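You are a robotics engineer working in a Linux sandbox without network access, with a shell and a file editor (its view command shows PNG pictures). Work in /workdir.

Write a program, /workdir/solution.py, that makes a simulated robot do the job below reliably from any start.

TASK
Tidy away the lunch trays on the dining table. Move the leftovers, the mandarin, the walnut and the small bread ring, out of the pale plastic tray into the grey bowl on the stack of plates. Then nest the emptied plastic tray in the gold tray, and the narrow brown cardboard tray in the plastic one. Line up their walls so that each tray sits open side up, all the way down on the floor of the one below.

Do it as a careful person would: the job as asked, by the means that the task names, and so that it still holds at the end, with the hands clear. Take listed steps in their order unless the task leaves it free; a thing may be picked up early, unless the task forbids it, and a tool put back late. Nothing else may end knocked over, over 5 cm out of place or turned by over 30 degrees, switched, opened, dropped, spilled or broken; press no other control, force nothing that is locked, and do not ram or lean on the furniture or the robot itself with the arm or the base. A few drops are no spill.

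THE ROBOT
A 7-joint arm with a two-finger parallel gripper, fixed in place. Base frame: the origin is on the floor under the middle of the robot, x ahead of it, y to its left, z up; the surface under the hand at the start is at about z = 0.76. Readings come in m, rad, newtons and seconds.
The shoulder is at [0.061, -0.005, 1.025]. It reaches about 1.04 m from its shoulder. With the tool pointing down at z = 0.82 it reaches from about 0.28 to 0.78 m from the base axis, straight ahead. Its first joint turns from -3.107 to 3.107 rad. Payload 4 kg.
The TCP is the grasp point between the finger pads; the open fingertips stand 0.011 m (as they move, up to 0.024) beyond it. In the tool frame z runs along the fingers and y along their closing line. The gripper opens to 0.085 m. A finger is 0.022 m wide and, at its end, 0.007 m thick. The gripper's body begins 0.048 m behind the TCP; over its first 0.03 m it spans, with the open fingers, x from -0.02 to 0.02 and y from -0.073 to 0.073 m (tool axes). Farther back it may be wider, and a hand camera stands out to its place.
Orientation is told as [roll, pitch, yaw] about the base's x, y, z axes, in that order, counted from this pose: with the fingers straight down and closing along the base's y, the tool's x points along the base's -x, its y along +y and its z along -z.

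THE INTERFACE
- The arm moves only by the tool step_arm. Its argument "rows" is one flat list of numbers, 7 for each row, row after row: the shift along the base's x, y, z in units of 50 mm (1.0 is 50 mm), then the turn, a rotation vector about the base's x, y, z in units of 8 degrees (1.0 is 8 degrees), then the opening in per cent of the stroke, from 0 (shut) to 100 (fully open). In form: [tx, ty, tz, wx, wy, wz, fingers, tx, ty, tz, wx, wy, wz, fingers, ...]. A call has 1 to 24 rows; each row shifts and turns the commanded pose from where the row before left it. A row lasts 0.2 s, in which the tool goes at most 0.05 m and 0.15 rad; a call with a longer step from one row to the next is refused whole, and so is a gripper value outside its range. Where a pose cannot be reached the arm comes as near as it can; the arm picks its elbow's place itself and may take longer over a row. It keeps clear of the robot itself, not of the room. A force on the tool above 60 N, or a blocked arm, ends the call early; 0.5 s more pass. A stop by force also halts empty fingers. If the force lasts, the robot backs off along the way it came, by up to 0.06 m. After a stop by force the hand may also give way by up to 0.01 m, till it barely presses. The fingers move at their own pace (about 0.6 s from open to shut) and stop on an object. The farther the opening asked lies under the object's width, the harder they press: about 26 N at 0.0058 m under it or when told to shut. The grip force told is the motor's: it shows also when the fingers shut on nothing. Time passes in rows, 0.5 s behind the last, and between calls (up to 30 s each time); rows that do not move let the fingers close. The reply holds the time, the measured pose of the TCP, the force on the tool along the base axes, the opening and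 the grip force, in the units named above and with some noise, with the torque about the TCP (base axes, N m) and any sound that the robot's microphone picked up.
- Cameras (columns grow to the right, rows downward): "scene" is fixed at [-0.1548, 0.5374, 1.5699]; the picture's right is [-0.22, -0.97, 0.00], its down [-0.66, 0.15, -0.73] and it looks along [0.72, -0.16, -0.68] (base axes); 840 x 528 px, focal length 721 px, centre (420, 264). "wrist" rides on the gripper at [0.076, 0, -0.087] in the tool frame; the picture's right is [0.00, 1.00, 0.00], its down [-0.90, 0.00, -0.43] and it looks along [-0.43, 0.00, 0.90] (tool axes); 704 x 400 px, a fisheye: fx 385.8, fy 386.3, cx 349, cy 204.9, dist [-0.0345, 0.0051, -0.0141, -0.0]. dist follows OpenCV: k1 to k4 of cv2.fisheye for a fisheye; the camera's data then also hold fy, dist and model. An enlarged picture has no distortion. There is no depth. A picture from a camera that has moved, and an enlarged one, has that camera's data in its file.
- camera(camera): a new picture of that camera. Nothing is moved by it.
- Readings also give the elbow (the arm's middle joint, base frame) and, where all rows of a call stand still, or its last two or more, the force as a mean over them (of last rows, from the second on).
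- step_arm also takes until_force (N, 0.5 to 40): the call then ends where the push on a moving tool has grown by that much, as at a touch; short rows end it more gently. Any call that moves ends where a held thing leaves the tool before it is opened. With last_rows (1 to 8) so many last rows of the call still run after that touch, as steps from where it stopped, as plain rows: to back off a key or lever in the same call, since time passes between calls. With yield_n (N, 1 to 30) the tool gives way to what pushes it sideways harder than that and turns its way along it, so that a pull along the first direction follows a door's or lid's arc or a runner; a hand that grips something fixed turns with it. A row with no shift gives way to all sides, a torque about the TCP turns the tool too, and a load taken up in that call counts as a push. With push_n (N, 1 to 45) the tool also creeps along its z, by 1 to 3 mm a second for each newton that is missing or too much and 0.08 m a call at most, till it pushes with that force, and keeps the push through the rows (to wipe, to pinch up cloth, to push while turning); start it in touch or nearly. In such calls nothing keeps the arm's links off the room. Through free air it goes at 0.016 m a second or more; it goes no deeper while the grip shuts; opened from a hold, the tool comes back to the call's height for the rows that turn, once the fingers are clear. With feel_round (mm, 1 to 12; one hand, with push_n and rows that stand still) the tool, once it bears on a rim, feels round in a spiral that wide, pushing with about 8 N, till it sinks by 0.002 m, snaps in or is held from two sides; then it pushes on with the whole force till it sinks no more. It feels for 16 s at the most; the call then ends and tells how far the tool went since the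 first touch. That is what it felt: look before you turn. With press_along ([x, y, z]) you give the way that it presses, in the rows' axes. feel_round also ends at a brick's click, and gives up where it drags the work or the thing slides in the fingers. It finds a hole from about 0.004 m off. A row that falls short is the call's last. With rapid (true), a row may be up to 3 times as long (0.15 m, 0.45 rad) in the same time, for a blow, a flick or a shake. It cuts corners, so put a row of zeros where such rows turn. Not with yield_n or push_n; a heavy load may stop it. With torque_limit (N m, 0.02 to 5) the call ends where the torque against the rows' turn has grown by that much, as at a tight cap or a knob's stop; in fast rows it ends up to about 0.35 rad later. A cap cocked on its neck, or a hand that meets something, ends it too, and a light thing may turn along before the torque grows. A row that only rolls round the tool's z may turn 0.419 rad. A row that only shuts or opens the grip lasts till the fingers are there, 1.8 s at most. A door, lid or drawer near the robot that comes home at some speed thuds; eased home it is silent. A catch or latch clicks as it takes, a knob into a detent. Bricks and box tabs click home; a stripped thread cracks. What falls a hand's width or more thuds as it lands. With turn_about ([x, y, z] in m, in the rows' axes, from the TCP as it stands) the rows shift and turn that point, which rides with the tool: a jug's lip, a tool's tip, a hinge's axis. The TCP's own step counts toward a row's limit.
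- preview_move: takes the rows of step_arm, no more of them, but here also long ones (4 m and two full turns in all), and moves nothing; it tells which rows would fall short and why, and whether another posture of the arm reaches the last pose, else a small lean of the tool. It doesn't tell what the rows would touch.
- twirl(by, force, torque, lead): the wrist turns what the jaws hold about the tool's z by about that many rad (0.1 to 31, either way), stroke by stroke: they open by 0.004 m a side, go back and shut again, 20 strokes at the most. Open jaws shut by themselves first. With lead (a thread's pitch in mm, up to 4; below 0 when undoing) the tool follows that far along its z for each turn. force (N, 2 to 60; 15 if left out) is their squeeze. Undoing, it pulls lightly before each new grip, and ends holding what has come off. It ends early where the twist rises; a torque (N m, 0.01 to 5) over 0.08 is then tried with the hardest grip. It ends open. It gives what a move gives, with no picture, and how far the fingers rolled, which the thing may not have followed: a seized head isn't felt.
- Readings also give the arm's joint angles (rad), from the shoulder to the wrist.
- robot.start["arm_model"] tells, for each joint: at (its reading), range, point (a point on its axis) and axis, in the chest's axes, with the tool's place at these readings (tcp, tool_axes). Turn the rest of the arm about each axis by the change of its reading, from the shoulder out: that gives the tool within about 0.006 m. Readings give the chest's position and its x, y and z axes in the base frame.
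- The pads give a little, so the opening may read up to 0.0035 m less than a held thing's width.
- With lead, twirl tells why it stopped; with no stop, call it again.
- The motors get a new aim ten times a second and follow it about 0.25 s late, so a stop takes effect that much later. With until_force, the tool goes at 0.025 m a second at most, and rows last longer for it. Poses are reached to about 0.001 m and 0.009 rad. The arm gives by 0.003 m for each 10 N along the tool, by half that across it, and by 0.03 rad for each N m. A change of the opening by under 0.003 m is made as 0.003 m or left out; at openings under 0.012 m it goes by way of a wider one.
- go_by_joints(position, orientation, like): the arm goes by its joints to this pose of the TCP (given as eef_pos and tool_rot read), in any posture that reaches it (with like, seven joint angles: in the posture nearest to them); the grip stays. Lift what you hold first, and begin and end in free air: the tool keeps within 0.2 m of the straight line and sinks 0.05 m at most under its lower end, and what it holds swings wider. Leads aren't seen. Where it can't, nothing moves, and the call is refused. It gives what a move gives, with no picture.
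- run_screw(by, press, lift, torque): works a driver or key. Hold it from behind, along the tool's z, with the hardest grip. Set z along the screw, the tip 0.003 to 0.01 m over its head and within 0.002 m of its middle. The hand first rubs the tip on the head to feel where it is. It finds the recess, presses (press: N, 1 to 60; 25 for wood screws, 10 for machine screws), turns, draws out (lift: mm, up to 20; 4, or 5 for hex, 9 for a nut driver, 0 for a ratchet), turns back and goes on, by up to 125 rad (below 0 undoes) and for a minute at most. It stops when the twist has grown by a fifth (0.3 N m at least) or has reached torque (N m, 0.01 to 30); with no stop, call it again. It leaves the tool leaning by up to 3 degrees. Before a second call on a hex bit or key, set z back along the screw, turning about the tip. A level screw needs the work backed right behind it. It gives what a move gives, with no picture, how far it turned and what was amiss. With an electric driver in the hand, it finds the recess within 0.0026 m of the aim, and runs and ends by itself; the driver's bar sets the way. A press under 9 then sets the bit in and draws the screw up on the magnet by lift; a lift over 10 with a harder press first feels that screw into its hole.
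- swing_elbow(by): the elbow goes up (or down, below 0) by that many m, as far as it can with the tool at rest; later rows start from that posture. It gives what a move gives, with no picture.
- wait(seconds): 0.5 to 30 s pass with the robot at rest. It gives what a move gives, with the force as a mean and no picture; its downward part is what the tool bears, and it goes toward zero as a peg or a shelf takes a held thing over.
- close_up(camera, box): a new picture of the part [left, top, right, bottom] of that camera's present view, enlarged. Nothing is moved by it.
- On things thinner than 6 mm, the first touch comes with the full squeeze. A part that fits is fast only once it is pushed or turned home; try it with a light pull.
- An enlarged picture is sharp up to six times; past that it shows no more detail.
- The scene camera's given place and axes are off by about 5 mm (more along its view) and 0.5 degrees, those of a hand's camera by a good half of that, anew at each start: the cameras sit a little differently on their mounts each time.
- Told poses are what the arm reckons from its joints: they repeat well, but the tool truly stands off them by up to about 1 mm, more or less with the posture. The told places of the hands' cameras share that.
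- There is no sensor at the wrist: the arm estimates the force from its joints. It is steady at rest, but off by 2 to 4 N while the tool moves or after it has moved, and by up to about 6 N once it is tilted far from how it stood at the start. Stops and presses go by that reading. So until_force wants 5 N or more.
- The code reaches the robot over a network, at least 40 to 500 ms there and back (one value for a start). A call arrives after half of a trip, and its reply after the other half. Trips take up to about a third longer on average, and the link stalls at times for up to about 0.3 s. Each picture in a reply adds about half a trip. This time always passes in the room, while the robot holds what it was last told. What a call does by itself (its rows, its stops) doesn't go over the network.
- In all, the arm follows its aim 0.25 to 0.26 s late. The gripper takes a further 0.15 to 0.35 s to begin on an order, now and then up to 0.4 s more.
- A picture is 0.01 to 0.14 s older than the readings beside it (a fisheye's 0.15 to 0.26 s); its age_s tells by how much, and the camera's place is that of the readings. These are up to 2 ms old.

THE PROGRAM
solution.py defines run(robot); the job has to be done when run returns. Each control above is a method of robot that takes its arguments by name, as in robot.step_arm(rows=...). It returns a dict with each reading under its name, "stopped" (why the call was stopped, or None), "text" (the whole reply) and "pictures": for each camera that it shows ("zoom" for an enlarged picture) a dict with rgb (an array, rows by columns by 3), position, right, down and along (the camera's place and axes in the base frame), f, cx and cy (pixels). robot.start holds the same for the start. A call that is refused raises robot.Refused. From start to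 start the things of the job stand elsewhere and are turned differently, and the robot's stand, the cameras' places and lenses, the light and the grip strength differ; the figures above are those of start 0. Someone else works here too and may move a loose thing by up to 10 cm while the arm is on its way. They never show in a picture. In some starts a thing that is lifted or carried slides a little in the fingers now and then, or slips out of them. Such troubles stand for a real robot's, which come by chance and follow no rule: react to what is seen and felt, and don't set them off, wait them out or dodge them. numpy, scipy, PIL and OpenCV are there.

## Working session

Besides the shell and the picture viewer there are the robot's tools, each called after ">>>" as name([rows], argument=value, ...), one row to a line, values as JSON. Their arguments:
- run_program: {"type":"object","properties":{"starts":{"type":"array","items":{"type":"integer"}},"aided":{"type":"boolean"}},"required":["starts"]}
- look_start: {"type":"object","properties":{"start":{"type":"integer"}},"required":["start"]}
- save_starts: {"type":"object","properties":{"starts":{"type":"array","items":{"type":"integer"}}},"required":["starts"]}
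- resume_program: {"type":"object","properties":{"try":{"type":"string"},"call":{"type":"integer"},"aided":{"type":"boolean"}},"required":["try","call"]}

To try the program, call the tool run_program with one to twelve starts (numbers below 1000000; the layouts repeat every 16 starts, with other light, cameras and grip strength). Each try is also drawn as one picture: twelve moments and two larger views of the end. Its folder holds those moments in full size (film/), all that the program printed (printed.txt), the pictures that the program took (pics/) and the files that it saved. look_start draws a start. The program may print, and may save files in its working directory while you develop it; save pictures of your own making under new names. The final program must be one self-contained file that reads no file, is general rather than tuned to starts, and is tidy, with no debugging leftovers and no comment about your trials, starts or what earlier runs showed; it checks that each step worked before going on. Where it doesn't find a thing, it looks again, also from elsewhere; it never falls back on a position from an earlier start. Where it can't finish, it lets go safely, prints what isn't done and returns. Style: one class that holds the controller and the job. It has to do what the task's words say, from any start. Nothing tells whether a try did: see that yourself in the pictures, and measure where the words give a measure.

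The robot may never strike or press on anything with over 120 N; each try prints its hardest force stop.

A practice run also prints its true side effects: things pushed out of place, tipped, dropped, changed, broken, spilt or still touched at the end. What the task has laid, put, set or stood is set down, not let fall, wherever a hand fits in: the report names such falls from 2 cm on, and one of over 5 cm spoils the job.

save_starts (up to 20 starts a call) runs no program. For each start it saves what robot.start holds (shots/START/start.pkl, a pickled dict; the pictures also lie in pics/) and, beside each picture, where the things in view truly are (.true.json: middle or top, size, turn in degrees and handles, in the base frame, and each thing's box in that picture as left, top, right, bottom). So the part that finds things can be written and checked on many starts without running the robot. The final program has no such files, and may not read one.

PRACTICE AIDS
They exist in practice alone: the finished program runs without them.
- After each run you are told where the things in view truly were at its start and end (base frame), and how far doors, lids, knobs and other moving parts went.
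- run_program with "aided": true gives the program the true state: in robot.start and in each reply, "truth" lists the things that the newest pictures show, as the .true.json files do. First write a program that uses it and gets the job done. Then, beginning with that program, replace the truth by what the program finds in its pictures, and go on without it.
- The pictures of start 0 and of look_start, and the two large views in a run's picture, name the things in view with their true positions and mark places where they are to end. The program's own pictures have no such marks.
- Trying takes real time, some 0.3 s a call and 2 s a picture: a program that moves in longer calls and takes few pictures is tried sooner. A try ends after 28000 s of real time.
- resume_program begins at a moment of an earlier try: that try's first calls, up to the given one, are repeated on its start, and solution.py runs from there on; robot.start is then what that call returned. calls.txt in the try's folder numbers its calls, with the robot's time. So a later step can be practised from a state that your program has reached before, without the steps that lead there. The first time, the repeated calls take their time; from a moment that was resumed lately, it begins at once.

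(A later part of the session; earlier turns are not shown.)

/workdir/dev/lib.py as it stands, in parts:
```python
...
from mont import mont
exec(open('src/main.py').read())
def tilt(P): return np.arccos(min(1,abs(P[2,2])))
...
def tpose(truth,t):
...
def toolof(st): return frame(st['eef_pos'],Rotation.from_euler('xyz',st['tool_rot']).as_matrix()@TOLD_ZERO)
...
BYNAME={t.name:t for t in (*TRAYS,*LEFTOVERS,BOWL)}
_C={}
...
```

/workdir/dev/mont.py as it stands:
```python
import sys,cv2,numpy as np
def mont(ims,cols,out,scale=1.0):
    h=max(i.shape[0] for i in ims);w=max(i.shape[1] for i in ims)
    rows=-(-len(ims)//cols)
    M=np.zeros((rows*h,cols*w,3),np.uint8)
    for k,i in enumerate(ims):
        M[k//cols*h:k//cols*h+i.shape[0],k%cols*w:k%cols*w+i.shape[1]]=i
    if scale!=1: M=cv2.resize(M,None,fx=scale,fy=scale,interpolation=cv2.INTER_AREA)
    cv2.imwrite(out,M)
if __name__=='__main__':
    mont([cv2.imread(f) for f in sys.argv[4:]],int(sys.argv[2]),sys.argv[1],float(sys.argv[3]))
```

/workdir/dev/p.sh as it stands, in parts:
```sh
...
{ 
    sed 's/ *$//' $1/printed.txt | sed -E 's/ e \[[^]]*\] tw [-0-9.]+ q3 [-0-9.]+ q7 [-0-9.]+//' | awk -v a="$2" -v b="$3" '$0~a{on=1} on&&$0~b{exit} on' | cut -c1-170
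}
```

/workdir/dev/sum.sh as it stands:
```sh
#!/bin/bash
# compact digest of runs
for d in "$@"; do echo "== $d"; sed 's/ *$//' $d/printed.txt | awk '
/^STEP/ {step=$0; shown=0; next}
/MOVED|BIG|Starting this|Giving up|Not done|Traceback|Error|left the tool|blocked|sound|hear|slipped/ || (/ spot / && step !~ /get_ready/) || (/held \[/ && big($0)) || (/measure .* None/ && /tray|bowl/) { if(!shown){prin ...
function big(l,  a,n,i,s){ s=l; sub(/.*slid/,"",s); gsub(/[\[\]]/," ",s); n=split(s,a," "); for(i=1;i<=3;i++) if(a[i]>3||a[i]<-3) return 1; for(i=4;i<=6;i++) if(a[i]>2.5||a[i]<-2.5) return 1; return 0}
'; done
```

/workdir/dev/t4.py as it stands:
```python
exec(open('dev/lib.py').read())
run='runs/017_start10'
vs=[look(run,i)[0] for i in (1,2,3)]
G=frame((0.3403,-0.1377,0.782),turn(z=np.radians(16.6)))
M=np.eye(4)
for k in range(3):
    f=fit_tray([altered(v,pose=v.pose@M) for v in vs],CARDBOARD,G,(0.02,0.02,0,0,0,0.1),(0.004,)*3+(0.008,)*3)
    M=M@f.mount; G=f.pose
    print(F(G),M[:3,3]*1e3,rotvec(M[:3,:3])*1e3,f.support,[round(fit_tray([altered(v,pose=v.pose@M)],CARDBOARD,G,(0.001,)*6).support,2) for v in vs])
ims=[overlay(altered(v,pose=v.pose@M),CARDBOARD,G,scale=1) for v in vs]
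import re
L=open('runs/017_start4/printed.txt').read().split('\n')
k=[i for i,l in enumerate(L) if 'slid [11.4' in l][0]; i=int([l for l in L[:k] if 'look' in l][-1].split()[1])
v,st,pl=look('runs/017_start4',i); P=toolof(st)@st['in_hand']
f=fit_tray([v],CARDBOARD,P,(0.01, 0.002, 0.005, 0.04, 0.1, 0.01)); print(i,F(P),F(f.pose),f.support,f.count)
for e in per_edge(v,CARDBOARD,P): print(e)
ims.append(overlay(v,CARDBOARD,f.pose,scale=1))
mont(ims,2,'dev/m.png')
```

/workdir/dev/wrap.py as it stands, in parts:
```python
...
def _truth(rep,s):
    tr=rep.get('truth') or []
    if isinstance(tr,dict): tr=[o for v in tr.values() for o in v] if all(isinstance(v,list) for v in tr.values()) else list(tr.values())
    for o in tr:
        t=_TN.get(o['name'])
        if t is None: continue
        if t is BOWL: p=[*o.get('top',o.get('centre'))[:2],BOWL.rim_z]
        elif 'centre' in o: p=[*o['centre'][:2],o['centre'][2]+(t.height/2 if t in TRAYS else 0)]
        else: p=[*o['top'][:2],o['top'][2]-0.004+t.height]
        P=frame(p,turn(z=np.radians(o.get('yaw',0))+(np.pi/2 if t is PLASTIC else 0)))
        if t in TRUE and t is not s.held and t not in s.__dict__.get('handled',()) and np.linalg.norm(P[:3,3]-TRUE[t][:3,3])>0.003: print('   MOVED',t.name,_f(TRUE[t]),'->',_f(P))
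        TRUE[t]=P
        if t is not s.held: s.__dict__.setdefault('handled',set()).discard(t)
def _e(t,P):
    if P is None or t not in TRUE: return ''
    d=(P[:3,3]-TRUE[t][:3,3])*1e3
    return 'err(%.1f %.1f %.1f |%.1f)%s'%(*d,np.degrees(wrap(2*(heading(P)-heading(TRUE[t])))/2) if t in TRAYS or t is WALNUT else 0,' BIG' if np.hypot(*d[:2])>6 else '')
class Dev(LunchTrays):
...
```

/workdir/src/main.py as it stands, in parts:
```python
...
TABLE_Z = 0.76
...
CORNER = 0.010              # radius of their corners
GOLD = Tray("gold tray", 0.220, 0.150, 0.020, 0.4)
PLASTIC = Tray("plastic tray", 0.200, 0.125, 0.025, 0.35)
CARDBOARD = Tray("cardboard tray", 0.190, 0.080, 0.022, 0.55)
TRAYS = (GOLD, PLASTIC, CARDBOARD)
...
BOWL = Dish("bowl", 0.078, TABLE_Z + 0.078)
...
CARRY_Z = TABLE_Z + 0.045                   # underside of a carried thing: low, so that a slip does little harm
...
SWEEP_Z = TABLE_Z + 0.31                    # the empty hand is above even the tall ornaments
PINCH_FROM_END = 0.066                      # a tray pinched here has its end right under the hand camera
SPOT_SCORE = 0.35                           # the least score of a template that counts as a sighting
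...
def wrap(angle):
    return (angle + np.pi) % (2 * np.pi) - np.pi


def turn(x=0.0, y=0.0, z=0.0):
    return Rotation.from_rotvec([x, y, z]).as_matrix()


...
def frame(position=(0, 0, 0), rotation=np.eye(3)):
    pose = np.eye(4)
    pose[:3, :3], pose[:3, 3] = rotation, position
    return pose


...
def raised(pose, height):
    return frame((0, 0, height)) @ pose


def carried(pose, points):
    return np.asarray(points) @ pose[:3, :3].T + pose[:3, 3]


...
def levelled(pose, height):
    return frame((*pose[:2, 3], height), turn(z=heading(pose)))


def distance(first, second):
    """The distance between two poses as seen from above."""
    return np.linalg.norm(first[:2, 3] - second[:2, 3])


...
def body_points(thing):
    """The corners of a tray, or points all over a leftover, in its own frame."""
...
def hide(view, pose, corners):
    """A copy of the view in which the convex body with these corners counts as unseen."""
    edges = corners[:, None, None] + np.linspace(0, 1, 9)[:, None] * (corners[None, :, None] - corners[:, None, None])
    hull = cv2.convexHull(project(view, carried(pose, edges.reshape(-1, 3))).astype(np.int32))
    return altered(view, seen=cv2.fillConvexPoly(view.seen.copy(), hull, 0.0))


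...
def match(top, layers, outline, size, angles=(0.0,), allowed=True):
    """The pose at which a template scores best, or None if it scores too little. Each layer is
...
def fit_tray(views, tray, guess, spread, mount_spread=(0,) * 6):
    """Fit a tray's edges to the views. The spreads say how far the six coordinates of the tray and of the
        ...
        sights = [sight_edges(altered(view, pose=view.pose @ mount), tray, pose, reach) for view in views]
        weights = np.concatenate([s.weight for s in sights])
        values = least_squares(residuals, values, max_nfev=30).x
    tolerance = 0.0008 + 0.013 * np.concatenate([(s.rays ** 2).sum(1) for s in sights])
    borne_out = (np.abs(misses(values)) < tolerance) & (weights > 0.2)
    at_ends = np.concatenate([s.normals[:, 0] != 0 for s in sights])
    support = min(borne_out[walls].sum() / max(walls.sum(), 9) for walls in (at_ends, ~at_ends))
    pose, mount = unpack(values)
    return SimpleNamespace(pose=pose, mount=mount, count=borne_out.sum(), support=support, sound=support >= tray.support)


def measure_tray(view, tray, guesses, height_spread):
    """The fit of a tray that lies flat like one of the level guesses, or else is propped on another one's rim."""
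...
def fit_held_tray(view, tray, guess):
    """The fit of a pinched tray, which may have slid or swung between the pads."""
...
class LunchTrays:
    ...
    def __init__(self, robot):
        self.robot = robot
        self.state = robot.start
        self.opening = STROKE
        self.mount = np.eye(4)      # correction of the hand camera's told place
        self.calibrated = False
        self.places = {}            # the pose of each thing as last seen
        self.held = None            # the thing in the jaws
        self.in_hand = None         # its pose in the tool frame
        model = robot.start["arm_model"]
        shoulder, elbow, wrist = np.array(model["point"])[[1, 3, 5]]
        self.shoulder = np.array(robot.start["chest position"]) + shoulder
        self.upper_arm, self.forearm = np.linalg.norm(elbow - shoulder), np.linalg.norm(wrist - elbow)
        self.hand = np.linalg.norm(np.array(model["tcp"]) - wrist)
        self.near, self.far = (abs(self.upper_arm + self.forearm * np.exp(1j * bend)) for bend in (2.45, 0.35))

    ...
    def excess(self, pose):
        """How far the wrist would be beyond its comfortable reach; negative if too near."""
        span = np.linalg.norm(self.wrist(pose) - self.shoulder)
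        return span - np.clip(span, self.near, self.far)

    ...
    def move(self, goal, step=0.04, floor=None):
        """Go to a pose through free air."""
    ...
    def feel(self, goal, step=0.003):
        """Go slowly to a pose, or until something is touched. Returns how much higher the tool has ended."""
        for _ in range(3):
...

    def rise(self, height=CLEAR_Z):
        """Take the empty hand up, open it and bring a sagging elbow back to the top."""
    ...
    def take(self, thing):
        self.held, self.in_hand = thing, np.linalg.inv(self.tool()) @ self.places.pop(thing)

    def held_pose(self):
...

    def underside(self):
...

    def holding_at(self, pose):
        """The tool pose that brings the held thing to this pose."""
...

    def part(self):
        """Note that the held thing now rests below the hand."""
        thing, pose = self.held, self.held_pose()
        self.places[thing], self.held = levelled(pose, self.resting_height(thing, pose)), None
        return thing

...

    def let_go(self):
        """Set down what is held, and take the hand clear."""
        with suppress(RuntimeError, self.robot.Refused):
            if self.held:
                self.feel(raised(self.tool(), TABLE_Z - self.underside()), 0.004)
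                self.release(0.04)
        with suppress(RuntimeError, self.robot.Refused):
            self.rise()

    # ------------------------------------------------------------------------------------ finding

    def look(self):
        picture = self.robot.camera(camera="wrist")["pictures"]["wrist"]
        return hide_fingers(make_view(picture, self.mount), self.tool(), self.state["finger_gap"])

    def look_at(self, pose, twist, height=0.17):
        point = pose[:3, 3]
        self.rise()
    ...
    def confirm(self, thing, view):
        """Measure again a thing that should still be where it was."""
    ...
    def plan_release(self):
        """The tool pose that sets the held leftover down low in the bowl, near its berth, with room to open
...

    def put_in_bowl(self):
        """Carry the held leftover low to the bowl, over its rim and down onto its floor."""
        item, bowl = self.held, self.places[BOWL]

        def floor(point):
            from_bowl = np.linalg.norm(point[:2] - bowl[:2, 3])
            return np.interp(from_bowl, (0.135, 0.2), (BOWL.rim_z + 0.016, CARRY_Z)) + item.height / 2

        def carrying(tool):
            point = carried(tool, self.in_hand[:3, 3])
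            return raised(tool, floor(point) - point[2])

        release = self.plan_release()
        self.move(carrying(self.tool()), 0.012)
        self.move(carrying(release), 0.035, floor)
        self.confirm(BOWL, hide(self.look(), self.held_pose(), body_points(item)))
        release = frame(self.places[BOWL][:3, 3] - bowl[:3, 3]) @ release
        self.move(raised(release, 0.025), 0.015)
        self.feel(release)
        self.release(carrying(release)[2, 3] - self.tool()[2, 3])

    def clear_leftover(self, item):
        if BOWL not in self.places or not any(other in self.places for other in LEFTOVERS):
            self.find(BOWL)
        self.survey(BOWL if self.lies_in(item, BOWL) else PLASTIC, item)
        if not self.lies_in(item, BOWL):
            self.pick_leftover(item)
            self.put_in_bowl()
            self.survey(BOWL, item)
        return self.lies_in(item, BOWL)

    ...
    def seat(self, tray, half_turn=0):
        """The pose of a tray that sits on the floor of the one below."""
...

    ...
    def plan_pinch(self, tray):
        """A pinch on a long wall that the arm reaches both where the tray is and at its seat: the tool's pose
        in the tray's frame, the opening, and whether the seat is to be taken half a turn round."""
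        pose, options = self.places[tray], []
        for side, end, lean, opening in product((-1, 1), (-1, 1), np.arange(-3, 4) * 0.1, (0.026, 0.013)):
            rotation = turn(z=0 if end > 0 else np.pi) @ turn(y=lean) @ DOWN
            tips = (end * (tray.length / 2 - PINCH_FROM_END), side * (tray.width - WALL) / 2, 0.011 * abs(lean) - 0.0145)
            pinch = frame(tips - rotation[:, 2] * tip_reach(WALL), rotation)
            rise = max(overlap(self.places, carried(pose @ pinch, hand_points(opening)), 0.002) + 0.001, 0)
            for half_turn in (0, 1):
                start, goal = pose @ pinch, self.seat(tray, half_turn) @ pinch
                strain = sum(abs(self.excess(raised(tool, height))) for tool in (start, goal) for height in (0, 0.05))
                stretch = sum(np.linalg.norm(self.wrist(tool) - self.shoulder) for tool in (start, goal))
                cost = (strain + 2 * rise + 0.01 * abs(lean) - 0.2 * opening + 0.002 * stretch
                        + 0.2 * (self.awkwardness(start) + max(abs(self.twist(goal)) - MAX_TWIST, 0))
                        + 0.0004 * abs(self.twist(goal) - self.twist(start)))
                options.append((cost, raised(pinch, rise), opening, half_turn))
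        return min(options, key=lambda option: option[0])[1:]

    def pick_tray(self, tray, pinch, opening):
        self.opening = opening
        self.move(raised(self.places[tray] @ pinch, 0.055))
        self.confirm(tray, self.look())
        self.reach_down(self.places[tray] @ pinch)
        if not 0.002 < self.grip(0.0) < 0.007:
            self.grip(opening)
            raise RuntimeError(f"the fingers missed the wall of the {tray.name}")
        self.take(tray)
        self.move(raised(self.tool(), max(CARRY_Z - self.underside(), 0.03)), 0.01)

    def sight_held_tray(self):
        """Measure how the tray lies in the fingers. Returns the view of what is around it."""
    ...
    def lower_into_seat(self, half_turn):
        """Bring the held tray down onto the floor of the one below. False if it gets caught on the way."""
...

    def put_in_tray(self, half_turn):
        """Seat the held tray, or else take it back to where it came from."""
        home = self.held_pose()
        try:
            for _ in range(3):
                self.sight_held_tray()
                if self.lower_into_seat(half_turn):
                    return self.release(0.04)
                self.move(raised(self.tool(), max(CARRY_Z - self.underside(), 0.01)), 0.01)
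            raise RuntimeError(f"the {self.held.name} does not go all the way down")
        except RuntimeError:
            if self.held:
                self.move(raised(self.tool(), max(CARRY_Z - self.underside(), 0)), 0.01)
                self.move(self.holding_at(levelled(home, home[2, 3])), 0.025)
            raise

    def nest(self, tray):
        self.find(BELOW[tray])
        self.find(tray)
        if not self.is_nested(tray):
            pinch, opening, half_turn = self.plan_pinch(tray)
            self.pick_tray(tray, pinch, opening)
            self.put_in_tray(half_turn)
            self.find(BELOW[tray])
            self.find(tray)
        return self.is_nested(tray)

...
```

View /workdir/dev/m.png

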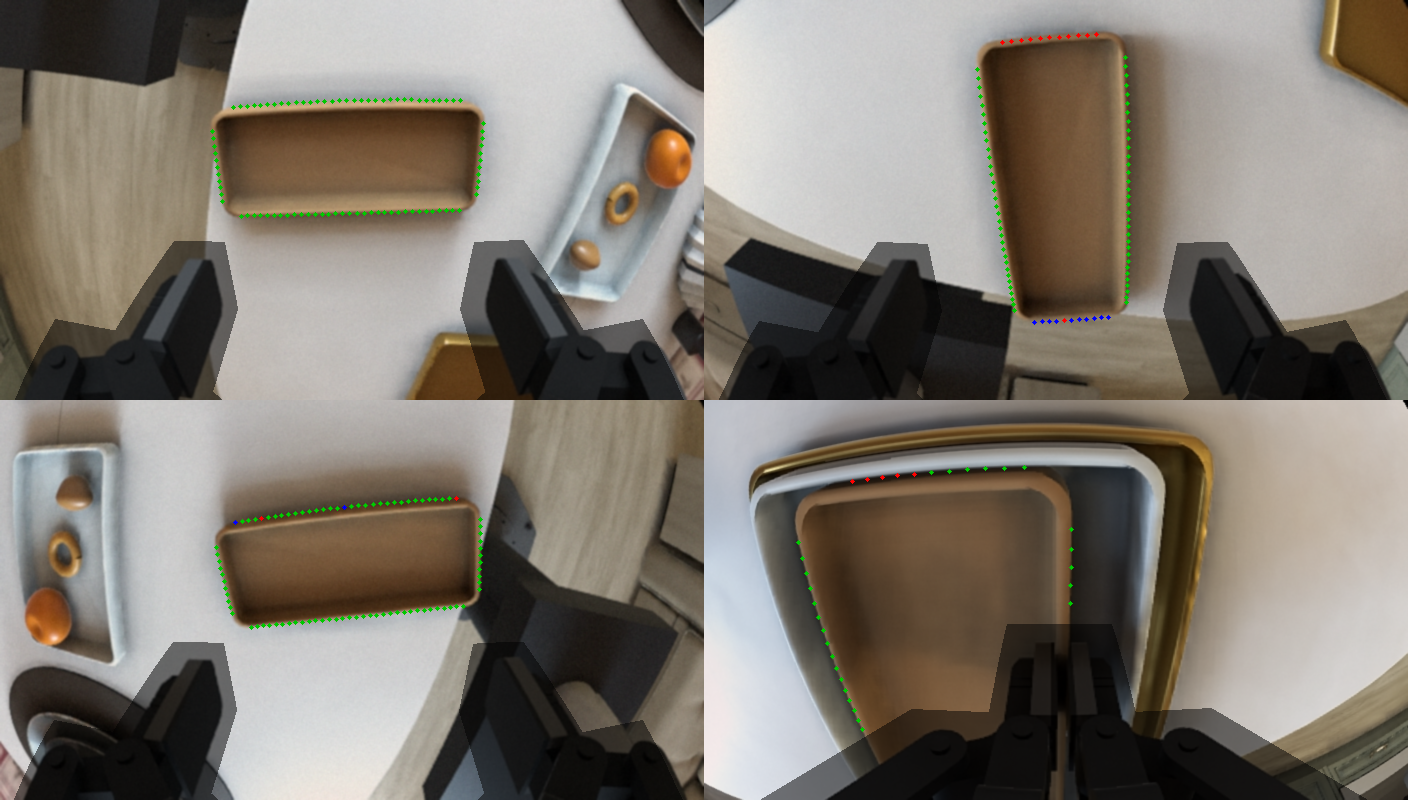

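```bash
cd /workdir; nproc; python3 - <<'E'
s=open('src/main.py').read()
def rep(a,b,n=1):
    global s
    assert s.count(a)==n,(a,s.count(a))
    s=s.replace(a,b)
rep("count=borne_out.sum(), support=support,","count=borne_out.sum(), support=support, shares=(borne_out.mean(),*(borne_out[walls].sum() / max(walls.sum(), 9) for walls in (at_ends, ~at_ends))),")
open('dev/main_x.py','w').write(s)
E
cat > dev/t5.py <<'E'
exec(open('dev/lib.py').read().replace("src/main.py","dev/main_x.py"))
import glob,re
from multiprocessing import Pool
def job(run):
    rng=np.random.default_rng(1); out=[]; cur=None; seen=set()
    for l in open(run+'/printed.txt'):
        m=re.match(r'\s+look (\d+)',l)
        if m: cur=int(m[1])
        m=re.match(r'\s+(measure|confirm|held) (\w+ tray)?',l)
        if not m or (m[1]!='held' and not m[2]): continue
        v,st,pl=look(run,cur); tr=_C[run][cur][2]['truth']
        if np.allclose(st['mount'],np.eye(4)): continue
        t=BYNAME[m[2] or st['held']]; T=tpose(tr,t)
        if T is None: continue
        if m[1]=='held':
            f=fit_held_tray(v,t,toolof(st)@st['in_hand']); out.append(('held',t.name,run,cur,f.shares)); continue
        if m[1]=='confirm':
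            if st['held']: v=hide(v,tpose(tr,BYNAME[st['held']]),body_points(BYNAME[st['held']])*1.01)
            f=fit_tray([v],t,T,(0.005, 0.005, 0.001, 0, 0, 0.03)); out.append(('confirm',t.name,run,cur,f.shares))
            for k in range(4):
                a=rng.uniform(0,6.3); d=rng.uniform(0.012,0.1); G=frame((d*np.cos(a),d*np.sin(a),0))@T if k else T@frame((rng.choice([-1,1])*d,0,0))
                f=fit_tray([v],t,G,(0.005, 0.005, 0.001, 0, 0, 0.03))
                if distance(f.pose,T)>0.006: out.append(('Fconfirm',t.name,run,cur,f.shares))
            continue
        f=measure_tray(v,t,[T],0.001); out.append(('measure',t.name,run,cur,f.shares))
        gs=[(t,frame((*rng.uniform(-.04,.04,2),0))@T)]
        for o in TRAYS:
            if o is not t: gs.append((o,levelled(T@frame((rng.choice([-1,1])*(t.length-o.length)/2,rng.choice([-1,1])*(t.width-o.width)/2,0)),T[2,3]-t.height+o.height)))
        for o,G in gs:
            f=measure_tray(v,o,[G],0.001); To=tpose(tr,o)
            if To is None or distance(f.pose,To)>0.006: out.append(('Fmeasure',o.name,run,cur,f.shares,t.name))
    return out
if __name__=='__main__':
    with Pool(4) as p: R=sum(p.map(job,sorted(glob.glob('runs/017_*'))),[])
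    pickle.dump(R,open('dev/shares.pkl','wb'))
    for kind in ('measure','Fmeasure','confirm','Fconfirm','held'):
        for t in TRAYS:
            r=[x for x in R if x[0]==kind and x[1]==t.name]
            if not r: continue
            r.sort(key=lambda x:min(x[4][0],1.6*min(x[4][1:])),reverse=kind[0]=='F')
            print(kind,t.name,len(r),*['%s/%d(%.2f %.2f %.2f)%s'%(x[2][14:],x[3],*x[4],x[5][0] if len(x)>5 else '') for x in r[:5]])
E
OMP_NUM_THREADS=1 python3 dev/t5.py
```

```text
2
measure gold tray 18 10/27(0.68 0.56 0.76) 4/23(0.82 0.51 1.00) 3/23(0.84 0.60 1.00) 2/23(0.91 0.78 1.00) 10/40(0.95 0.98 0.94)
measure plastic tray 58 9/13(0.83 0.96 0.75) 10/28(0.84 1.00 0.75) 10/29(0.84 1.00 0.75) 2/5(0.87 0.88 0.86) 10/22(0.87 0.75 0.94)
measure cardboard tray 25 9/29(0.88 0.50 1.00) 2/26(0.94 0.77 1.00) 2/35(0.95 0.82 1.00) 10/30(1.00 1.00 1.00) 10/36(1.00 1.00 1.00)
Fmeasure gold tray 62 9/41(0.61 0.80 0.49)g 9/37(0.51 0.45 0.56)c 10/30(0.49 0.54 0.47)c 2/45(0.77 0.30 0.96)g 4/32(0.48 0.42 0.53)c
Fmeasure plastic tray 73 9/42(0.82 0.53 0.99)p 4/31(0.80 0.50 0.98)p 4/24(0.80 0.49 0.98)p 10/36(0.76 0.86 0.71)c 3/24(0.76 0.50 0.91)p
Fmeasure cardboard tray 95 9/44(0.85 0.50 0.97)c 2/17(0.59 0.90 0.50)g 2/40(0.59 0.86 0.50)p 4/36(0.59 0.86 0.50)g 4/37(0.59 0.86 0.50)p
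confirm gold tray 6 10/25(1.00 1.00 1.00) 2/21(1.00 1.00 1.00) 3/21(1.00 1.00 1.00) 4/21(1.00 1.00 1.00) 7/21(1.00 1.00 1.00)
confirm plastic tray 15 10/23(0.72 0.39 0.85) 9/34(0.78 0.65 1.00) 7/36(0.85 0.75 1.00) 4/29(0.92 0.95 0.88) 2/31(0.94 0.90 1.00)
confirm cardboard tray 8 10/31(1.00 1.00 1.00) 2/27(1.00 1.00 1.00) 2/36(1.00 1.00 1.00) 3/27(1.00 1.00 1.00) 4/27(1.00 1.00 1.00)
Fconfirm gold tray 24 10/25(0.64 0.00 0.64) 10/25(0.00 0.00 0.00) 10/25(0.00 0.00 0.00) 10/25(0.00 0.00 0.00) 2/21(0.58 0.00 0.58)
Fconfirm plastic tray 60 9/34(0.78 0.67 0.86) 2/38(0.49 0.78 0.44) 2/38(0.41 0.11 0.50) 7/36(0.28 0.47 0.10) 4/19(0.15 0.05 0.19)
Fconfirm cardboard tray 32 10/31(0.85 0.00 0.86) 10/31(0.00 0.00 0.00) 10/31(0.00 0.00 0.00) 10/31(0.22 0.87 0.00) 2/27(0.75 0.00 0.92)
held plastic tray 18 2/22(0.60 0.50 0.67) 10/24(0.71 0.78 0.67) 7/21(0.72 0.97 0.55) 9/20(0.74 0.57 0.85) 7/20(0.75 0.97 0.59)
held cardboard tray 24 10/33(0.94 1.00 0.91) 4/30(0.95 1.00 0.92) 10/32(1.00 1.00 1.00) 10/34(1.00 1.00 1.00) 2/28(1.00 1.00 1.00)<string>:458: RuntimeWarning: Mean of empty slice.
numpy/_core/_methods.py:144: RuntimeWarning: invalid value encountered in scalar divide
  ret = ret.dtype.type(ret / rcount)
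<string>:458: RuntimeWarning: Mean of empty slice.
numpy/_core/_methods.py:144: RuntimeWarning: invalid value encountered in scalar divide
  ret = ret.dtype.type(ret / rcount)
```

```bash
cd /workdir; cat > dev/ed.py <<'E'
s=open('src/main.py').read()
def rep(a,b,n=1):
    global s
    assert s.count(a)==n,(a,s.count(a))
    s=s.replace(a,b)
def cut(a,b,new):
    global s
    i=s.index(a); j=s.index(b,i); s=s[:i]+new+s[j:]
def done():
    open('src/main.py','w').write(s); compile(s,'main','exec')
    open('solution.py','w').write(s+open('dev/wrap.py').read())
E
python3 - <<'E'
exec(open('dev/ed.py').read())
rep("0.220, 0.150, 0.020, 0.4)","0.220, 0.150, 0.020, 0.5)")
rep("0.200, 0.125, 0.025, 0.35)","0.200, 0.125, 0.025, 0.45)")
rep("0.190, 0.080, 0.022, 0.55)","0.190, 0.080, 0.022, 0.61)")
rep("PINCH_FROM_END = 0.066","PINCH_FROM_END = 0.072")
rep('''    return SimpleNamespace(pose=pose, mount=mount, count=borne_out.sum(), support=support, sound=support >= tray.support)
''','''    return SimpleNamespace(pose=pose, mount=mount, count=borne_out.sum(), support=support,
                           sound=support >= 0.35 and borne_out.mean() >= tray.support)
''')
rep('''                start, goal = pose @ pinch, self.seat(tray, half_turn) @ pinch
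                strain = sum(abs(self.excess(raised(tool, height))) for tool in (start, goal) for height in (0, 0.05))
''','''                start, goal = pose @ pinch, self.seat(tray, half_turn) @ pinch
                slanted = self.seat(tray, half_turn) @ frame(rotation=turn(y=0.2 * end)) @ pinch
                strain = sum(abs(self.excess(raised(tool, height)))
                             for tool, height in product((start, goal, slanted), (0, 0.05)))
''')
rep('''        """A pinch on a long wall that the arm reaches both where the tray is and at its seat: the tool's pose
        in the tray's frame, the opening, and whether the seat is to be taken half a turn round."""''',
'''        """A pinch on a long wall that the arm reaches both where the tray is and at its seat, also if the tray
        droops: the tool's pose in the tray's frame, the opening, and whether the seat is taken half a turn round."""''')
rep('''        self.held, self.in_hand = thing, np.linalg.inv(self.tool()) @ self.places.pop(thing)
''','''        self.held, self.home = thing, self.places.pop(thing)
        self.in_hand = np.linalg.inv(self.tool()) @ self.home
''')
rep('''        self.in_hand = None         # its pose in the tool frame
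''','''        self.in_hand = None         # its pose in the tool frame
        self.home = None            # its pose before it was picked up
''')
rep('''    def part(self):
''','''    def carry(self, goal):
        """Lift the held thing and take the tool to above the goal, low over the table and high over the bowl."""
        pivot, bowl = self.in_hand[:3, 3], self.places.get(BOWL)
        hanging = carried(self.tool(), pivot)[2] - self.underside()

        def floor(point):
            from_bowl = np.inf if bowl is None else distance(frame(point), bowl) - self.held.length / 2
            return np.interp(from_bowl, (0.11, 0.17), (BOWL.rim_z + 0.016, CARRY_Z)) + hanging

        def at_height(tool):
            point = carried(tool, pivot)
            return raised(tool, floor(point) - point[2])

        self.move(at_height(self.tool()), 0.012)
        self.move(at_height(goal), 0.03, floor)

    def part(self):
''')
cut('''    def let_go(self):''','''    # ------------------------------------------------------------------------------------ finding''','''    def let_go(self):
        """Put what is held back where it came from, or else down where it is, and take the hand clear."""
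        with suppress(RuntimeError, self.robot.Refused):
            if self.held:
                self.carry(self.holding_at(levelled(self.home, self.home[2, 3])))
        with suppress(RuntimeError, self.robot.Refused):
            if self.held:
                self.feel(raised(self.tool(), TABLE_Z - self.underside()), 0.004)
                self.release(0.04)
        with suppress(RuntimeError, self.robot.Refused):
            self.rise()

''')
cut('''    def put_in_bowl(self):''','''    def clear_leftover''','''    def put_in_bowl(self):
        """Carry the held leftover over the bowl's rim and down onto its floor."""
        bowl, release = self.places[BOWL], self.plan_release()
        self.carry(release)
        above = self.tool()[2, 3]
        self.confirm(BOWL, hide(self.look(), self.held_pose(), body_points(self.held)))
        release = frame(self.places[BOWL][:3, 3] - bowl[:3, 3]) @ release
        self.move(raised(release, 0.025), 0.015)
        self.feel(release)
        self.release(above - self.tool()[2, 3])

''')
cut('''    def put_in_tray(self, half_turn):''','''    def nest(''','''    def put_in_tray(self, half_turn):
        for _ in range(3):
            self.move(raised(self.tool(), max(CARRY_Z - self.underside(), 0.01)), 0.01)
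            self.sight_held_tray()
            if self.lower_into_seat(half_turn):
                return self.release(0.04)
        raise RuntimeError(f"the {self.held.name} does not go all the way down")

''')
rep('''        self.take(tray)
        self.move(raised(self.tool(), max(CARRY_Z - self.underside(), 0.03)), 0.01)
''','''        self.take(tray)
''')
done()
E
sed -i "s/P\[:3,3\]-TRUE\[t\]\[:3,3\])>0.003/P[:3,3]-TRUE[t][:3,3])>0.006/; s/' BIG' if np.hypot(\*d\[:2\])>6 else ''/' BIG' if np.hypot(*d[:2])>7 else ''/" dev/wrap.py; sed -i 's#^/MOVED|BIG|#/ spot / \&\& step ~ /get_ready/ \&\& !/None/ {next}\n/MOVED|BIG|#' dev/sum.sh; cat src/main.py dev/wrap.py > solution.py; python3 dev/t4.py | head -3
```

```text
[0.3408 -0.1419 0.7820 h16.6 t0.0] [-0.27  1.29  6.72] [-0.71 -1.31 -0.23] 0.6666666666666666 [np.float64(1.0), np.float64(0.55), np.float64(0.97)]
[0.3408 -0.1420 0.7820 h16.6 t0.0] [-0.1  1.7  6.9] [ 0.7  -1.89 -0.16] 0.6666666666666666 [np.float64(1.0), np.float64(0.55), np.float64(0.97)]
[0.3408 -0.1420 0.7820 h16.6 t0.0] [0.01 2.07 6.96] [ 2.05 -2.29  0.04] 0.6818181818181818 [np.float64(1.0), np.float64(0.5), np.float64(0.97)]
```

>>> run_program(starts=[11,13,15,17,21,22,24,28,30], aided=true)

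```text
start 11: the program ran to its end; ended at 256 s after 136 calls; force stops 0; side effects: none; picture: runs/018_start11/film.png
truly, at the start (base frame, m): mandarin middle [0.509, 0.44, 0.785], turned -135.0 degrees; laid bowl top [0.302, 0.643, 0.778], turned -135.0 degrees; walnut middle [0.562, 0.323, 0.777], turned -135.0 degrees; hard bread ring middle [0.537, 0.382, 0.769], turned -135.0 degrees; fridge egg tray middle [0.537, 0.382, 0.772], turned -135.0 degrees; key tray top [0.535, 0.057, 0.764], turned 67.0 degrees; egg tray middle [0.448, 0.211, 0.771], turned -139.0 degrees; fridge egg tray top [0.537, 0.382, 0.764], turned -135.0 degrees
truly, at the end (base frame, m): mandarin middle [0.31, 0.665, 0.799], turned 19.0 degrees; laid bowl top [0.302, 0.643, 0.778], turned -135.0 degrees; walnut middle [0.272, 0.628, 0.791], turned -130.0 degrees; hard bread ring middle [0.316, 0.61, 0.788], turned -97.0 degrees; fridge egg tray middle [0.54, 0.057, 0.777], turned 157.0 degrees; key tray top [0.534, 0.057, 0.764], turned 67.0 degrees; egg tray middle [0.539, 0.057, 0.779], turned -113.0 degrees; fridge egg tray top [0.54, 0.057, 0.768], turned 157.0 degrees; key tray middle [0.534, 0.057, 0.77], turned 67.0 degrees

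start 13: the program ran to its end; ended at 260 s after 139 calls; force stops 0; side effects: none; picture: runs/018_start13/film.png
truly, at the start (base frame, m): mandarin middle [0.509, 0.44, 0.785], turned -135.0 degrees; laid bowl top [0.302, 0.643, 0.778], turned -135.0 degrees; walnut middle [0.562, 0.323, 0.777], turned -135.0 degrees; hard bread ring middle [0.537, 0.382, 0.769], turned -135.0 degrees; fridge egg tray middle [0.537, 0.382, 0.772], turned -135.0 degrees; key tray top [0.561, 0.068, 0.764], turned -125.0 degrees; egg tray middle [0.324, 0.197, 0.771], turned 111.0 degrees; fridge egg tray top [0.537, 0.382, 0.764], turned -135.0 degrees; key tray middle [0.561, 0.068, 0.77], turned -125.0 degrees
truly, at the end (base frame, m): mandarin middle [0.308, 0.665, 0.799], turned -139.0 degrees; laid bowl top [0.302, 0.643, 0.778], turned -135.0 degrees; walnut middle [0.274, 0.633, 0.792], turned -127.0 degrees; hard bread ring middle [0.314, 0.617, 0.786], turned -96.0 degrees; fridge egg tray middle [0.561, 0.065, 0.777], turned 145.0 degrees; key tray top [0.561, 0.068, 0.764], turned -125.0 degrees; egg tray middle [0.561, 0.066, 0.779], turned 55.0 degrees; fridge egg tray top [0.561, 0.065, 0.768], turned 145.0 degrees; key tray middle [0.561, 0.068, 0.77], turned -125.0 degrees

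start 15: the program ran to its end; ended at 281 s after 132 calls; force stops 0; side effects: none; picture: runs/018_start15/film.png
truly, at the start (base frame, m): mandarin middle [0.474, 0.476, 0.785], turned -135.0 degrees; laid bowl top [0.266, 0.678, 0.778], turned -135.0 degrees; walnut middle [0.527, 0.359, 0.777], turned -135.0 degrees; hard bread ring middle [0.502, 0.417, 0.769], turned -135.0 degrees; fridge egg tray middle [0.502, 0.417, 0.772], turned -135.0 degrees; key tray top [0.579, 0.138, 0.764], turned 166.0 degrees; egg tray middle [0.303, 0.225, 0.771], turned -79.0 degrees; fridge egg tray top [0.502, 0.417, 0.764], turned -135.0 degrees; key tray middle [0.579, 0.138, 0.77], turned 166.0 degrees
truly, at the end (base frame, m): mandarin middle [0.273, 0.7, 0.799], turned 29.0 degrees; laid bowl top [0.266, 0.678, 0.778], turned -135.0 degrees; walnut middle [0.238, 0.666, 0.792], turned -124.0 degrees; hard bread ring middle [0.283, 0.647, 0.788], turned -93.0 degrees; fridge egg tray middle [0.58, 0.141, 0.777], turned -104.0 degrees; key tray top [0.579, 0.137, 0.764], turned 166.0 degrees; egg tray middle [0.581, 0.141, 0.779], turned -14.0 degrees; fridge egg tray top [0.58, 0.141, 0.768], turned -104.0 degrees; key tray middle [0.579, 0.137, 0.77], turned 166.0 degrees; pleated napkin middle [0.635, 0.56, 0.829], turned -127.0 degrees; pleated napkin middle [0.682, 0.549, 0.829], turned -82.0 degrees

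start 17: the program ran to its end; ended at 233 s after 133 calls; force stops 0; side effects: none; picture: runs/018_start17/film.png
truly, at the start (base frame, m): mandarin middle [0.545, 0.405, 0.785], turned -135.0 degrees; laid bowl top [0.337, 0.607, 0.778], turned -135.0 degrees; walnut middle [0.597, 0.288, 0.777], turned -135.0 degrees; hard bread ring middle [0.573, 0.347, 0.769], turned -135.0 degrees; fridge egg tray middle [0.573, 0.347, 0.772], turned -135.0 degrees; key tray top [0.566, 0.023, 0.764], turned -117.0 degrees; egg tray middle [0.423, 0.164, 0.771], turned 30.0 degrees; fridge egg tray top [0.573, 0.347, 0.764], turned -135.0 degrees; key tray middle [0.566, 0.023, 0.77], turned -117.0 degrees
truly, at the end (base frame, m): mandarin middle [0.344, 0.63, 0.799], turned -149.0 degrees; laid bowl top [0.337, 0.607, 0.778], turned -135.0 degrees; walnut middle [0.306, 0.597, 0.792], turned -132.0 degrees; hard bread ring middle [0.347, 0.581, 0.786], turned 81.0 degrees; fridge egg tray middle [0.572, 0.024, 0.776], turned 154.0 degrees; key tray top [0.566, 0.023, 0.764], turned -117.0 degrees; egg tray middle [0.571, 0.024, 0.779], turned 64.0 degrees; fridge egg tray top [0.572, 0.024, 0.768], turned 154.0 degrees; key tray middle [0.566, 0.023, 0.77], turned -117.0 degrees

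start 21: the program ran to its end; ended at 279 s after 133 calls; force stops 0; side effects: none; picture: runs/018_start21/film.png
truly, at the start (base frame, m): mandarin middle [0.509, 0.44, 0.785], turned -135.0 degrees; laid bowl top [0.302, 0.643, 0.778], turned -135.0 degrees; walnut middle [0.562, 0.323, 0.777], turned -135.0 degrees; hard bread ring middle [0.537, 0.382, 0.769], turned -135.0 degrees; fridge egg tray middle [0.537, 0.382, 0.772], turned -135.0 degrees; key tray top [0.72, 0.219, 0.764], turned -51.0 degrees; egg tray middle [0.303, 0.257, 0.771], turned -64.0 degrees; fridge egg tray top [0.537, 0.382, 0.764], turned -135.0 degrees
truly, at the end (base frame, m): mandarin middle [0.313, 0.666, 0.799], turned 18.0 degrees; laid bowl top [0.302, 0.643, 0.778], turned -135.0 degrees; walnut middle [0.276, 0.633, 0.791], turned 52.0 degrees; hard bread ring middle [0.317, 0.612, 0.788], turned -156.0 degrees; fridge egg tray middle [0.72, 0.223, 0.777], turned -141.0 degrees; key tray top [0.719, 0.218, 0.764], turned -51.0 degrees; egg tray middle [0.72, 0.223, 0.779], turned -51.0 degrees; fridge egg tray top [0.72, 0.223, 0.768], turned -141.0 degrees; key tray middle [0.719, 0.218, 0.77], turned -51.0 degrees; pleated napkin middle [0.717, 0.513, 0.829], turned -82.0 degrees; pleated napkin middle [0.671, 0.524, 0.829], turned -127.0 degrees; reed diffuser middle [0.842, 0.502, 0.885], turned -135.0 degrees; pleated napkin middle [0.758, 0.537, 0.829], turned -37.0 degrees; pleated napkin middle [0.647, 0.566, 0.829], turned -172.0 degrees; napkin stand middle [0.708, 0.574, 0.857], turned -127.0 degrees; pleated napkin middle [0.769, 0.583, 0.829], turned 8.0 degrees

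start 22: the program ran to its end; ended at 288 s after 136 calls; force stops 0; side effects: none; picture: runs/018_start22/film.png
truly, at the start (base frame, m): mandarin middle [0.621, -0.099, 0.785], turned 180.0 degrees; laid bowl top [0.618, 0.191, 0.778], turned 180.0 degrees; walnut middle [0.576, -0.219, 0.777], turned 180.0 degrees; hard bread ring middle [0.6, -0.16, 0.769], turned 180.0 degrees; fridge egg tray middle [0.6, -0.16, 0.772], turned 180.0 degrees; key tray top [0.432, -0.41, 0.764], turned -114.0 degrees; egg tray middle [0.307, -0.084, 0.771], turned 74.0 degrees; fridge egg tray top [0.6, -0.16, 0.764], turned 180.0 degrees; key tray middle [0.432, -0.41, 0.77], turned -114.0 degrees
truly, at the end (base frame, m): mandarin middle [0.639, 0.202, 0.799], turned 170.0 degrees; laid bowl top [0.618, 0.191, 0.778], turned 180.0 degrees; walnut middle [0.588, 0.205, 0.791], turned 178.0 degrees; hard bread ring middle [0.602, 0.16, 0.788], turned -147.0 degrees; fridge egg tray middle [0.436, -0.415, 0.776], turned 157.0 degrees; key tray top [0.432, -0.41, 0.764], turned -114.0 degrees; egg tray middle [0.436, -0.415, 0.779], turned 67.0 degrees; fridge egg tray top [0.436, -0.415, 0.768], turned 157.0 degrees; key tray middle [0.432, -0.41, 0.77], turned -114.0 degrees

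start 24: the program ran to its end; ended at 254 s after 133 calls; force stops 0; side effects: none; picture: runs/018_start24/film.png
truly, at the start (base frame, m): mandarin middle [0.545, 0.476, 0.785], turned -135.0 degrees; laid bowl top [0.337, 0.678, 0.778], turned -135.0 degrees; walnut middle [0.597, 0.358, 0.777], turned -135.0 degrees; hard bread ring middle [0.573, 0.417, 0.769], turned -135.0 degrees; fridge egg tray middle [0.573, 0.417, 0.772], turned -135.0 degrees; key tray top [0.78, 0.268, 0.764], turned 72.0 degrees; egg tray middle [0.411, 0.209, 0.771], turned -29.0 degrees; fridge egg tray top [0.573, 0.417, 0.764], turned -135.0 degrees
truly, at the end (base frame, m): mandarin middle [0.346, 0.706, 0.801], turned 22.0 degrees; laid bowl top [0.337, 0.678, 0.778], turned -135.0 degrees; walnut middle [0.311, 0.665, 0.791], turned -127.0 degrees; hard bread ring middle [0.354, 0.657, 0.786], turned -82.0 degrees; fridge egg tray middle [0.78, 0.266, 0.777], turned 162.0 degrees; key tray top [0.776, 0.269, 0.764], turned 72.0 degrees; egg tray middle [0.78, 0.267, 0.779], turned -108.0 degrees; fridge egg tray top [0.78, 0.266, 0.768], turned 162.0 degrees; key tray middle [0.776, 0.269, 0.77], turned 72.0 degrees; pleated napkin middle [0.752, 0.548, 0.829], turned -82.0 degrees; pleated napkin middle [0.706, 0.56, 0.829], turned -127.0 degrees; reed diffuser middle [0.877, 0.537, 0.885], turned -135.0 degrees; pleated napkin middle [0.794, 0.572, 0.829], turned -37.0 degrees; pleated napkin middle [0.683, 0.601, 0.829], turned -172.0 degrees; napkin stand middle [0.744, 0.61, 0.857], turned -127.0 degrees; pleated napkin middle [0.805, 0.618, 0.829], turned 8.0 degrees

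start 28: the program ran to its end; ended at 224 s after 132 calls; force stops 0; side effects: none; picture: runs/018_start28/film.png
truly, at the start (base frame, m): mandarin middle [0.509, 0.511, 0.785], turned -135.0 degrees; laid bowl top [0.302, 0.714, 0.778], turned -135.0 degrees; walnut middle [0.562, 0.394, 0.777], turned -135.0 degrees; hard bread ring middle [0.537, 0.453, 0.769], turned -135.0 degrees; fridge egg tray middle [0.537, 0.453, 0.772], turned -135.0 degrees; key tray top [0.467, 0.15, 0.764], turned 28.0 degrees; egg tray middle [0.318, 0.352, 0.771], turned 137.0 degrees; fridge egg tray top [0.537, 0.453, 0.764], turned -135.0 degrees; key tray middle [0.467, 0.15, 0.77], turned 28.0 degrees
truly, at the end (base frame, m): mandarin middle [0.309, 0.744, 0.802], turned 19.0 degrees; laid bowl top [0.302, 0.714, 0.778], turned -135.0 degrees; walnut middle [0.28, 0.707, 0.791], turned 69.0 degrees; hard bread ring middle [0.316, 0.689, 0.787], turned 146.0 degrees; fridge egg tray middle [0.468, 0.151, 0.777], turned 118.0 degrees; key tray top [0.465, 0.153, 0.764], turned 28.0 degrees; egg tray middle [0.468, 0.152, 0.779], turned 28.0 degrees; fridge egg tray top [0.468, 0.151, 0.768], turned 118.0 degrees; key tray middle [0.465, 0.153, 0.77], turned 28.0 degrees

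start 30: the program ran to its end; ended at 304 s after 177 calls; force stops 0; side effects: none; picture: runs/018_start30/film.png
truly, at the start (base frame, m): mandarin middle [0.621, -0.049, 0.785], turned 180.0 degrees; laid bowl top [0.618, 0.241, 0.778], turned 180.0 degrees; walnut middle [0.576, -0.169, 0.777], turned 180.0 degrees; hard bread ring middle [0.6, -0.11, 0.769], turned 180.0 degrees; fridge egg tray middle [0.6, -0.11, 0.772], turned 180.0 degrees; key tray top [0.44, -0.36, 0.764], turned 156.0 degrees; egg tray middle [0.392, -0.136, 0.771], turned -27.0 degrees; fridge egg tray top [0.6, -0.11, 0.764], turned 180.0 degrees
truly, at the end (base frame, m): mandarin middle [0.638, 0.249, 0.799], turned -28.0 degrees; laid bowl top [0.618, 0.241, 0.778], turned 180.0 degrees; walnut middle [0.585, 0.243, 0.791], turned -159.0 degrees; hard bread ring middle [0.604, 0.207, 0.789], turned -143.0 degrees; fridge egg tray middle [0.445, -0.358, 0.777], turned 67.0 degrees; key tray top [0.44, -0.36, 0.764], turned 156.0 degrees; egg tray middle [0.444, -0.358, 0.779], turned -23.0 degrees; fridge egg tray top [0.445, -0.358, 0.768], turned 67.0 degrees; key tray middle [0.44, -0.36, 0.77], turned 156.0 degrees; pleated napkin middle [0.82, -0.145, 0.829], turned -127.0 degrees; pleated napkin middle [0.795, -0.104, 0.829], turned -172.0 degrees
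```

```bash
cd /workdir; dev/sum.sh runs/018_*
```

```text
== runs/018_start11
== runs/018_start13
== runs/018_start15
STEP nest plastic tray t=157.6
   held [0.4997 0.4191 0.8293 h-44.9 t0.1] err(-2.3 2.1 -0.7 |0.1) slid [-3.8  0.9 -0.9] [-0.1 -0.2  0.1]
== runs/018_start17
== runs/018_start21
== runs/018_start22
STEP nest plastic tray t=158.4
   held [0.6005 -0.1588 0.8260 h-89.8 t3.6] err(0.5 1.2 -0.0 |0.2) slid [-0.1  0.1 -4.2] [-0.8 -3.4  0.1]
== runs/018_start24
== runs/018_start28
== runs/018_start30
STEP nest plastic tray t=137.7
Starting this step again: the plastic tray does not go all the way down.
   held [0.4378 -0.3547 0.8318 h157.1 t1.2] err(-0.2 1.3 2.8 |0.1) slid [ 3.1 -0.2  2.5] [1.1 0.2 0.3]
```

```bash
cd /workdir; sed 's/ *$//' runs/018_start30/printed.txt | awk '/STEP nest plastic/{on=1} /STEP nest card/{exit} on' | sed -E 's/ tw [-0-9.]+ q3 [-0-9.]+ q7 [-0-9.]+//; s/ask .* gap/gap/; s/stopped in row.*/STOP/' | cut -c1-150 | sed -n '10,32p;62,80p'
```

```text
   mv t=151.8 n10 [0.6606 -0.1376 0.8499 h-89.8 t0.0] e [-0.1  0.2 -0.2] F [-1.0, -0.5, 0.6] gap 25.6/0.1
   look 19
   confirm plastic tray [0.5994 -0.1113 0.7864 h-89.8 t0.0] err(-0.6 -1.3 1.4 |0.2)
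   mv t=152.9 n2 [0.6600 -0.1390 0.8211 h-89.8 t0.0] e [-0.1 -0.8  0.7] F [-0.7, -1.0, 0.0] gap 25.6/0.1
   mv t=155.5 n10 [0.6600 -0.1390 0.7961 h-89.8 t0.0] e [-0.2 -0.1 -0.2] F [0.2, 0.2, 0.3] gap 25.6/0.1
   mv t=156.7 n1 [0.6598 -0.1391 0.7959 h-89.6 t0.2] e [0.1 0.  0.2] F [0.2, 0.0, 0.6] gap 4.0/27.8
   mv t=158.7 n7 [0.6599 -0.1391 0.8397 h-89.7 t0.2] e [ 0.4 -0.2  0.3] F [0.1, -0.2, -1.4] gap 4.0/27.4
   look 20
   held [0.5988 -0.1101 0.8277 h-89.6 t2.2] err(-1.2 0.9 1.7 |0.4) slid [-1.4 -0.9 -3. ] [ 1.1 -2.3  0.1]
   mv t=166.2 n25 [0.3883 -0.4017 0.8402 h156.4 t2.4] e [ 0.1  0.5 -0.4] F [0.7, 0.6, -1.3] gap 4.0/27.7
   look 21
   held [0.4388 -0.3559 0.8324 h156.7 t1.0] err(-1.2 0.1 4.4 |-0.3) slid [ 1.8 -0.1  2.6] [1.3 0.5 0.1]
   confirm gold tray [0.4397 -0.3591 0.7805 h-23.4 t0.0] err(-0.3 0.9 0.5 |0.6)
   mv t=168.5 n4 [0.3908 -0.4007 0.8195 h156.4 t2.8] e [ 0.2 -0.3 -0.3] F [-1.9, 0.2, 0.0] gap 4.0/27.8
   mv t=172.0 n16 [0.3908 -0.4007 0.7935 h156.4 t2.8] e [ 0.6 -0.8  7.6] F [-1.5, 0.9, 0.5] gap 4.0/27.5 STOP
   look 22
   held [0.4419 -0.3560 0.7951 h156.7 t0.4] err(-1.1 0.0 4.1 |-0.3) slid [ 0.1 -0.2  0.2] [ 0.4 -0.1  0. ]
   mv t=174.7 n6 [0.3914 -0.4015 0.8368 h156.4 t3.2] e [-0.2  0.9 -0. ] F [-0.5, 0.5, -1.4] gap 4.0/27.0
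   look 23
   held [0.4416 -0.3552 0.8309 h156.7 t0.6] err(-1.4 -0.2 4.9 |-0.3) slid [-0.   0.1  0.4] [0.3 0.3 0. ]
   mv t=176.3 n1 [0.3908 -0.4008 0.8353 h156.4 t3.3] e [-0.6 -0.3 -0.4] F [-0.3, 0.3, -2.0] gap 4.0/27.3
   look 24
   held [0.4409 -0.3556 0.8298 h156.7 t0.1] err(-1.1 -0.6 4.8 |-0.3) slid [-0.2 -0.1  0.2] [-0. -0. -0.]
     fit plastic tray [0.5999 -0.1095 0.7857 h-89.6 t0.0] 0.68 184
   measure plastic tray [0.5999 -0.1095 0.7857 h-89.6 t0.0] err(-0.1 0.5 0.7 |0.4)
   mv t=216.2 n4 [0.6606 -0.1370 0.8503 h-89.6 t0.0] e [0.4 0.1 0.2] F [-0.3, 0.8, 0.9] gap 25.9/0.0
   look 31
   confirm plastic tray [0.5993 -0.1105 0.7861 h-89.3 t0.0] err(-0.7 -0.5 1.1 |0.7)
   mv t=217.3 n2 [0.6602 -0.1378 0.8208 h-89.3 t0.0] e [-0.4 -0.6  0. ] F [-0.2, 0.7, 1.2] gap 25.9/0.0
   mv t=219.9 n10 [0.6602 -0.1378 0.7958 h-89.3 t0.0] e [-0.4  0.3 -0.2] F [0.8, 1.1, -0.2] gap 25.9/0.0
   mv t=221.1 n1 [0.6598 -0.1375 0.7956 h-89.3 t0.2] e [0. 0. 0.] F [0.8, 1.2, 0.0] gap 4.0/27.7
   mv t=223.1 n7 [0.6598 -0.1375 0.8395 h-89.4 t0.2] e [ 0.8 -0.5  0.9] F [-1.7, 1.1, 0.0] gap 4.0/27.5
   look 32
   held [0.5990 -0.1087 0.8295 h-89.3 t0.5] err(-1.0 2.3 -0.5 |-0.3) slid [-2.4 -1.1 -1.3] [-0.5  0.2 -0. ]
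   mv t=229.4 n24 [0.3894 -0.4006 0.8414 h156.6 t0.4] e [-0.5 -0.  -0.8] F [1.1, -0.2, -0.9] gap 4.0/27.5
   look 33
   held [0.4378 -0.3547 0.8318 h157.1 t1.2] err(-0.2 1.3 2.8 |0.1) slid [ 3.1 -0.2  2.5] [1.1 0.2 0.3]
   confirm gold tray [0.4393 -0.3601 0.7790 h-23.5 t0.0] err(-0.7 -0.1 -1.0 |0.5)
   mv t=231.7 n4 [0.3915 -0.4020 0.8207 h156.3 t0.9] e [-0.2  0.6 -0.2] F [-0.4, -0.9, -1.6] gap 4.0/27.3
   mv t=235.3 n16 [0.3915 -0.4020 0.7947 h156.3 t0.9] e [0.1 0.1 4.8] F [-0.7, -1.6, 0.3] gap 4.0/27.7 STOP
   look 34
   held [0.4410 -0.3561 0.7926 h156.7 t1.6] err(-1.0 0.9 3.6 |0.7) slid [-0.1 -0.2  0.8] [ 1.4 -0.2  0.1]
```

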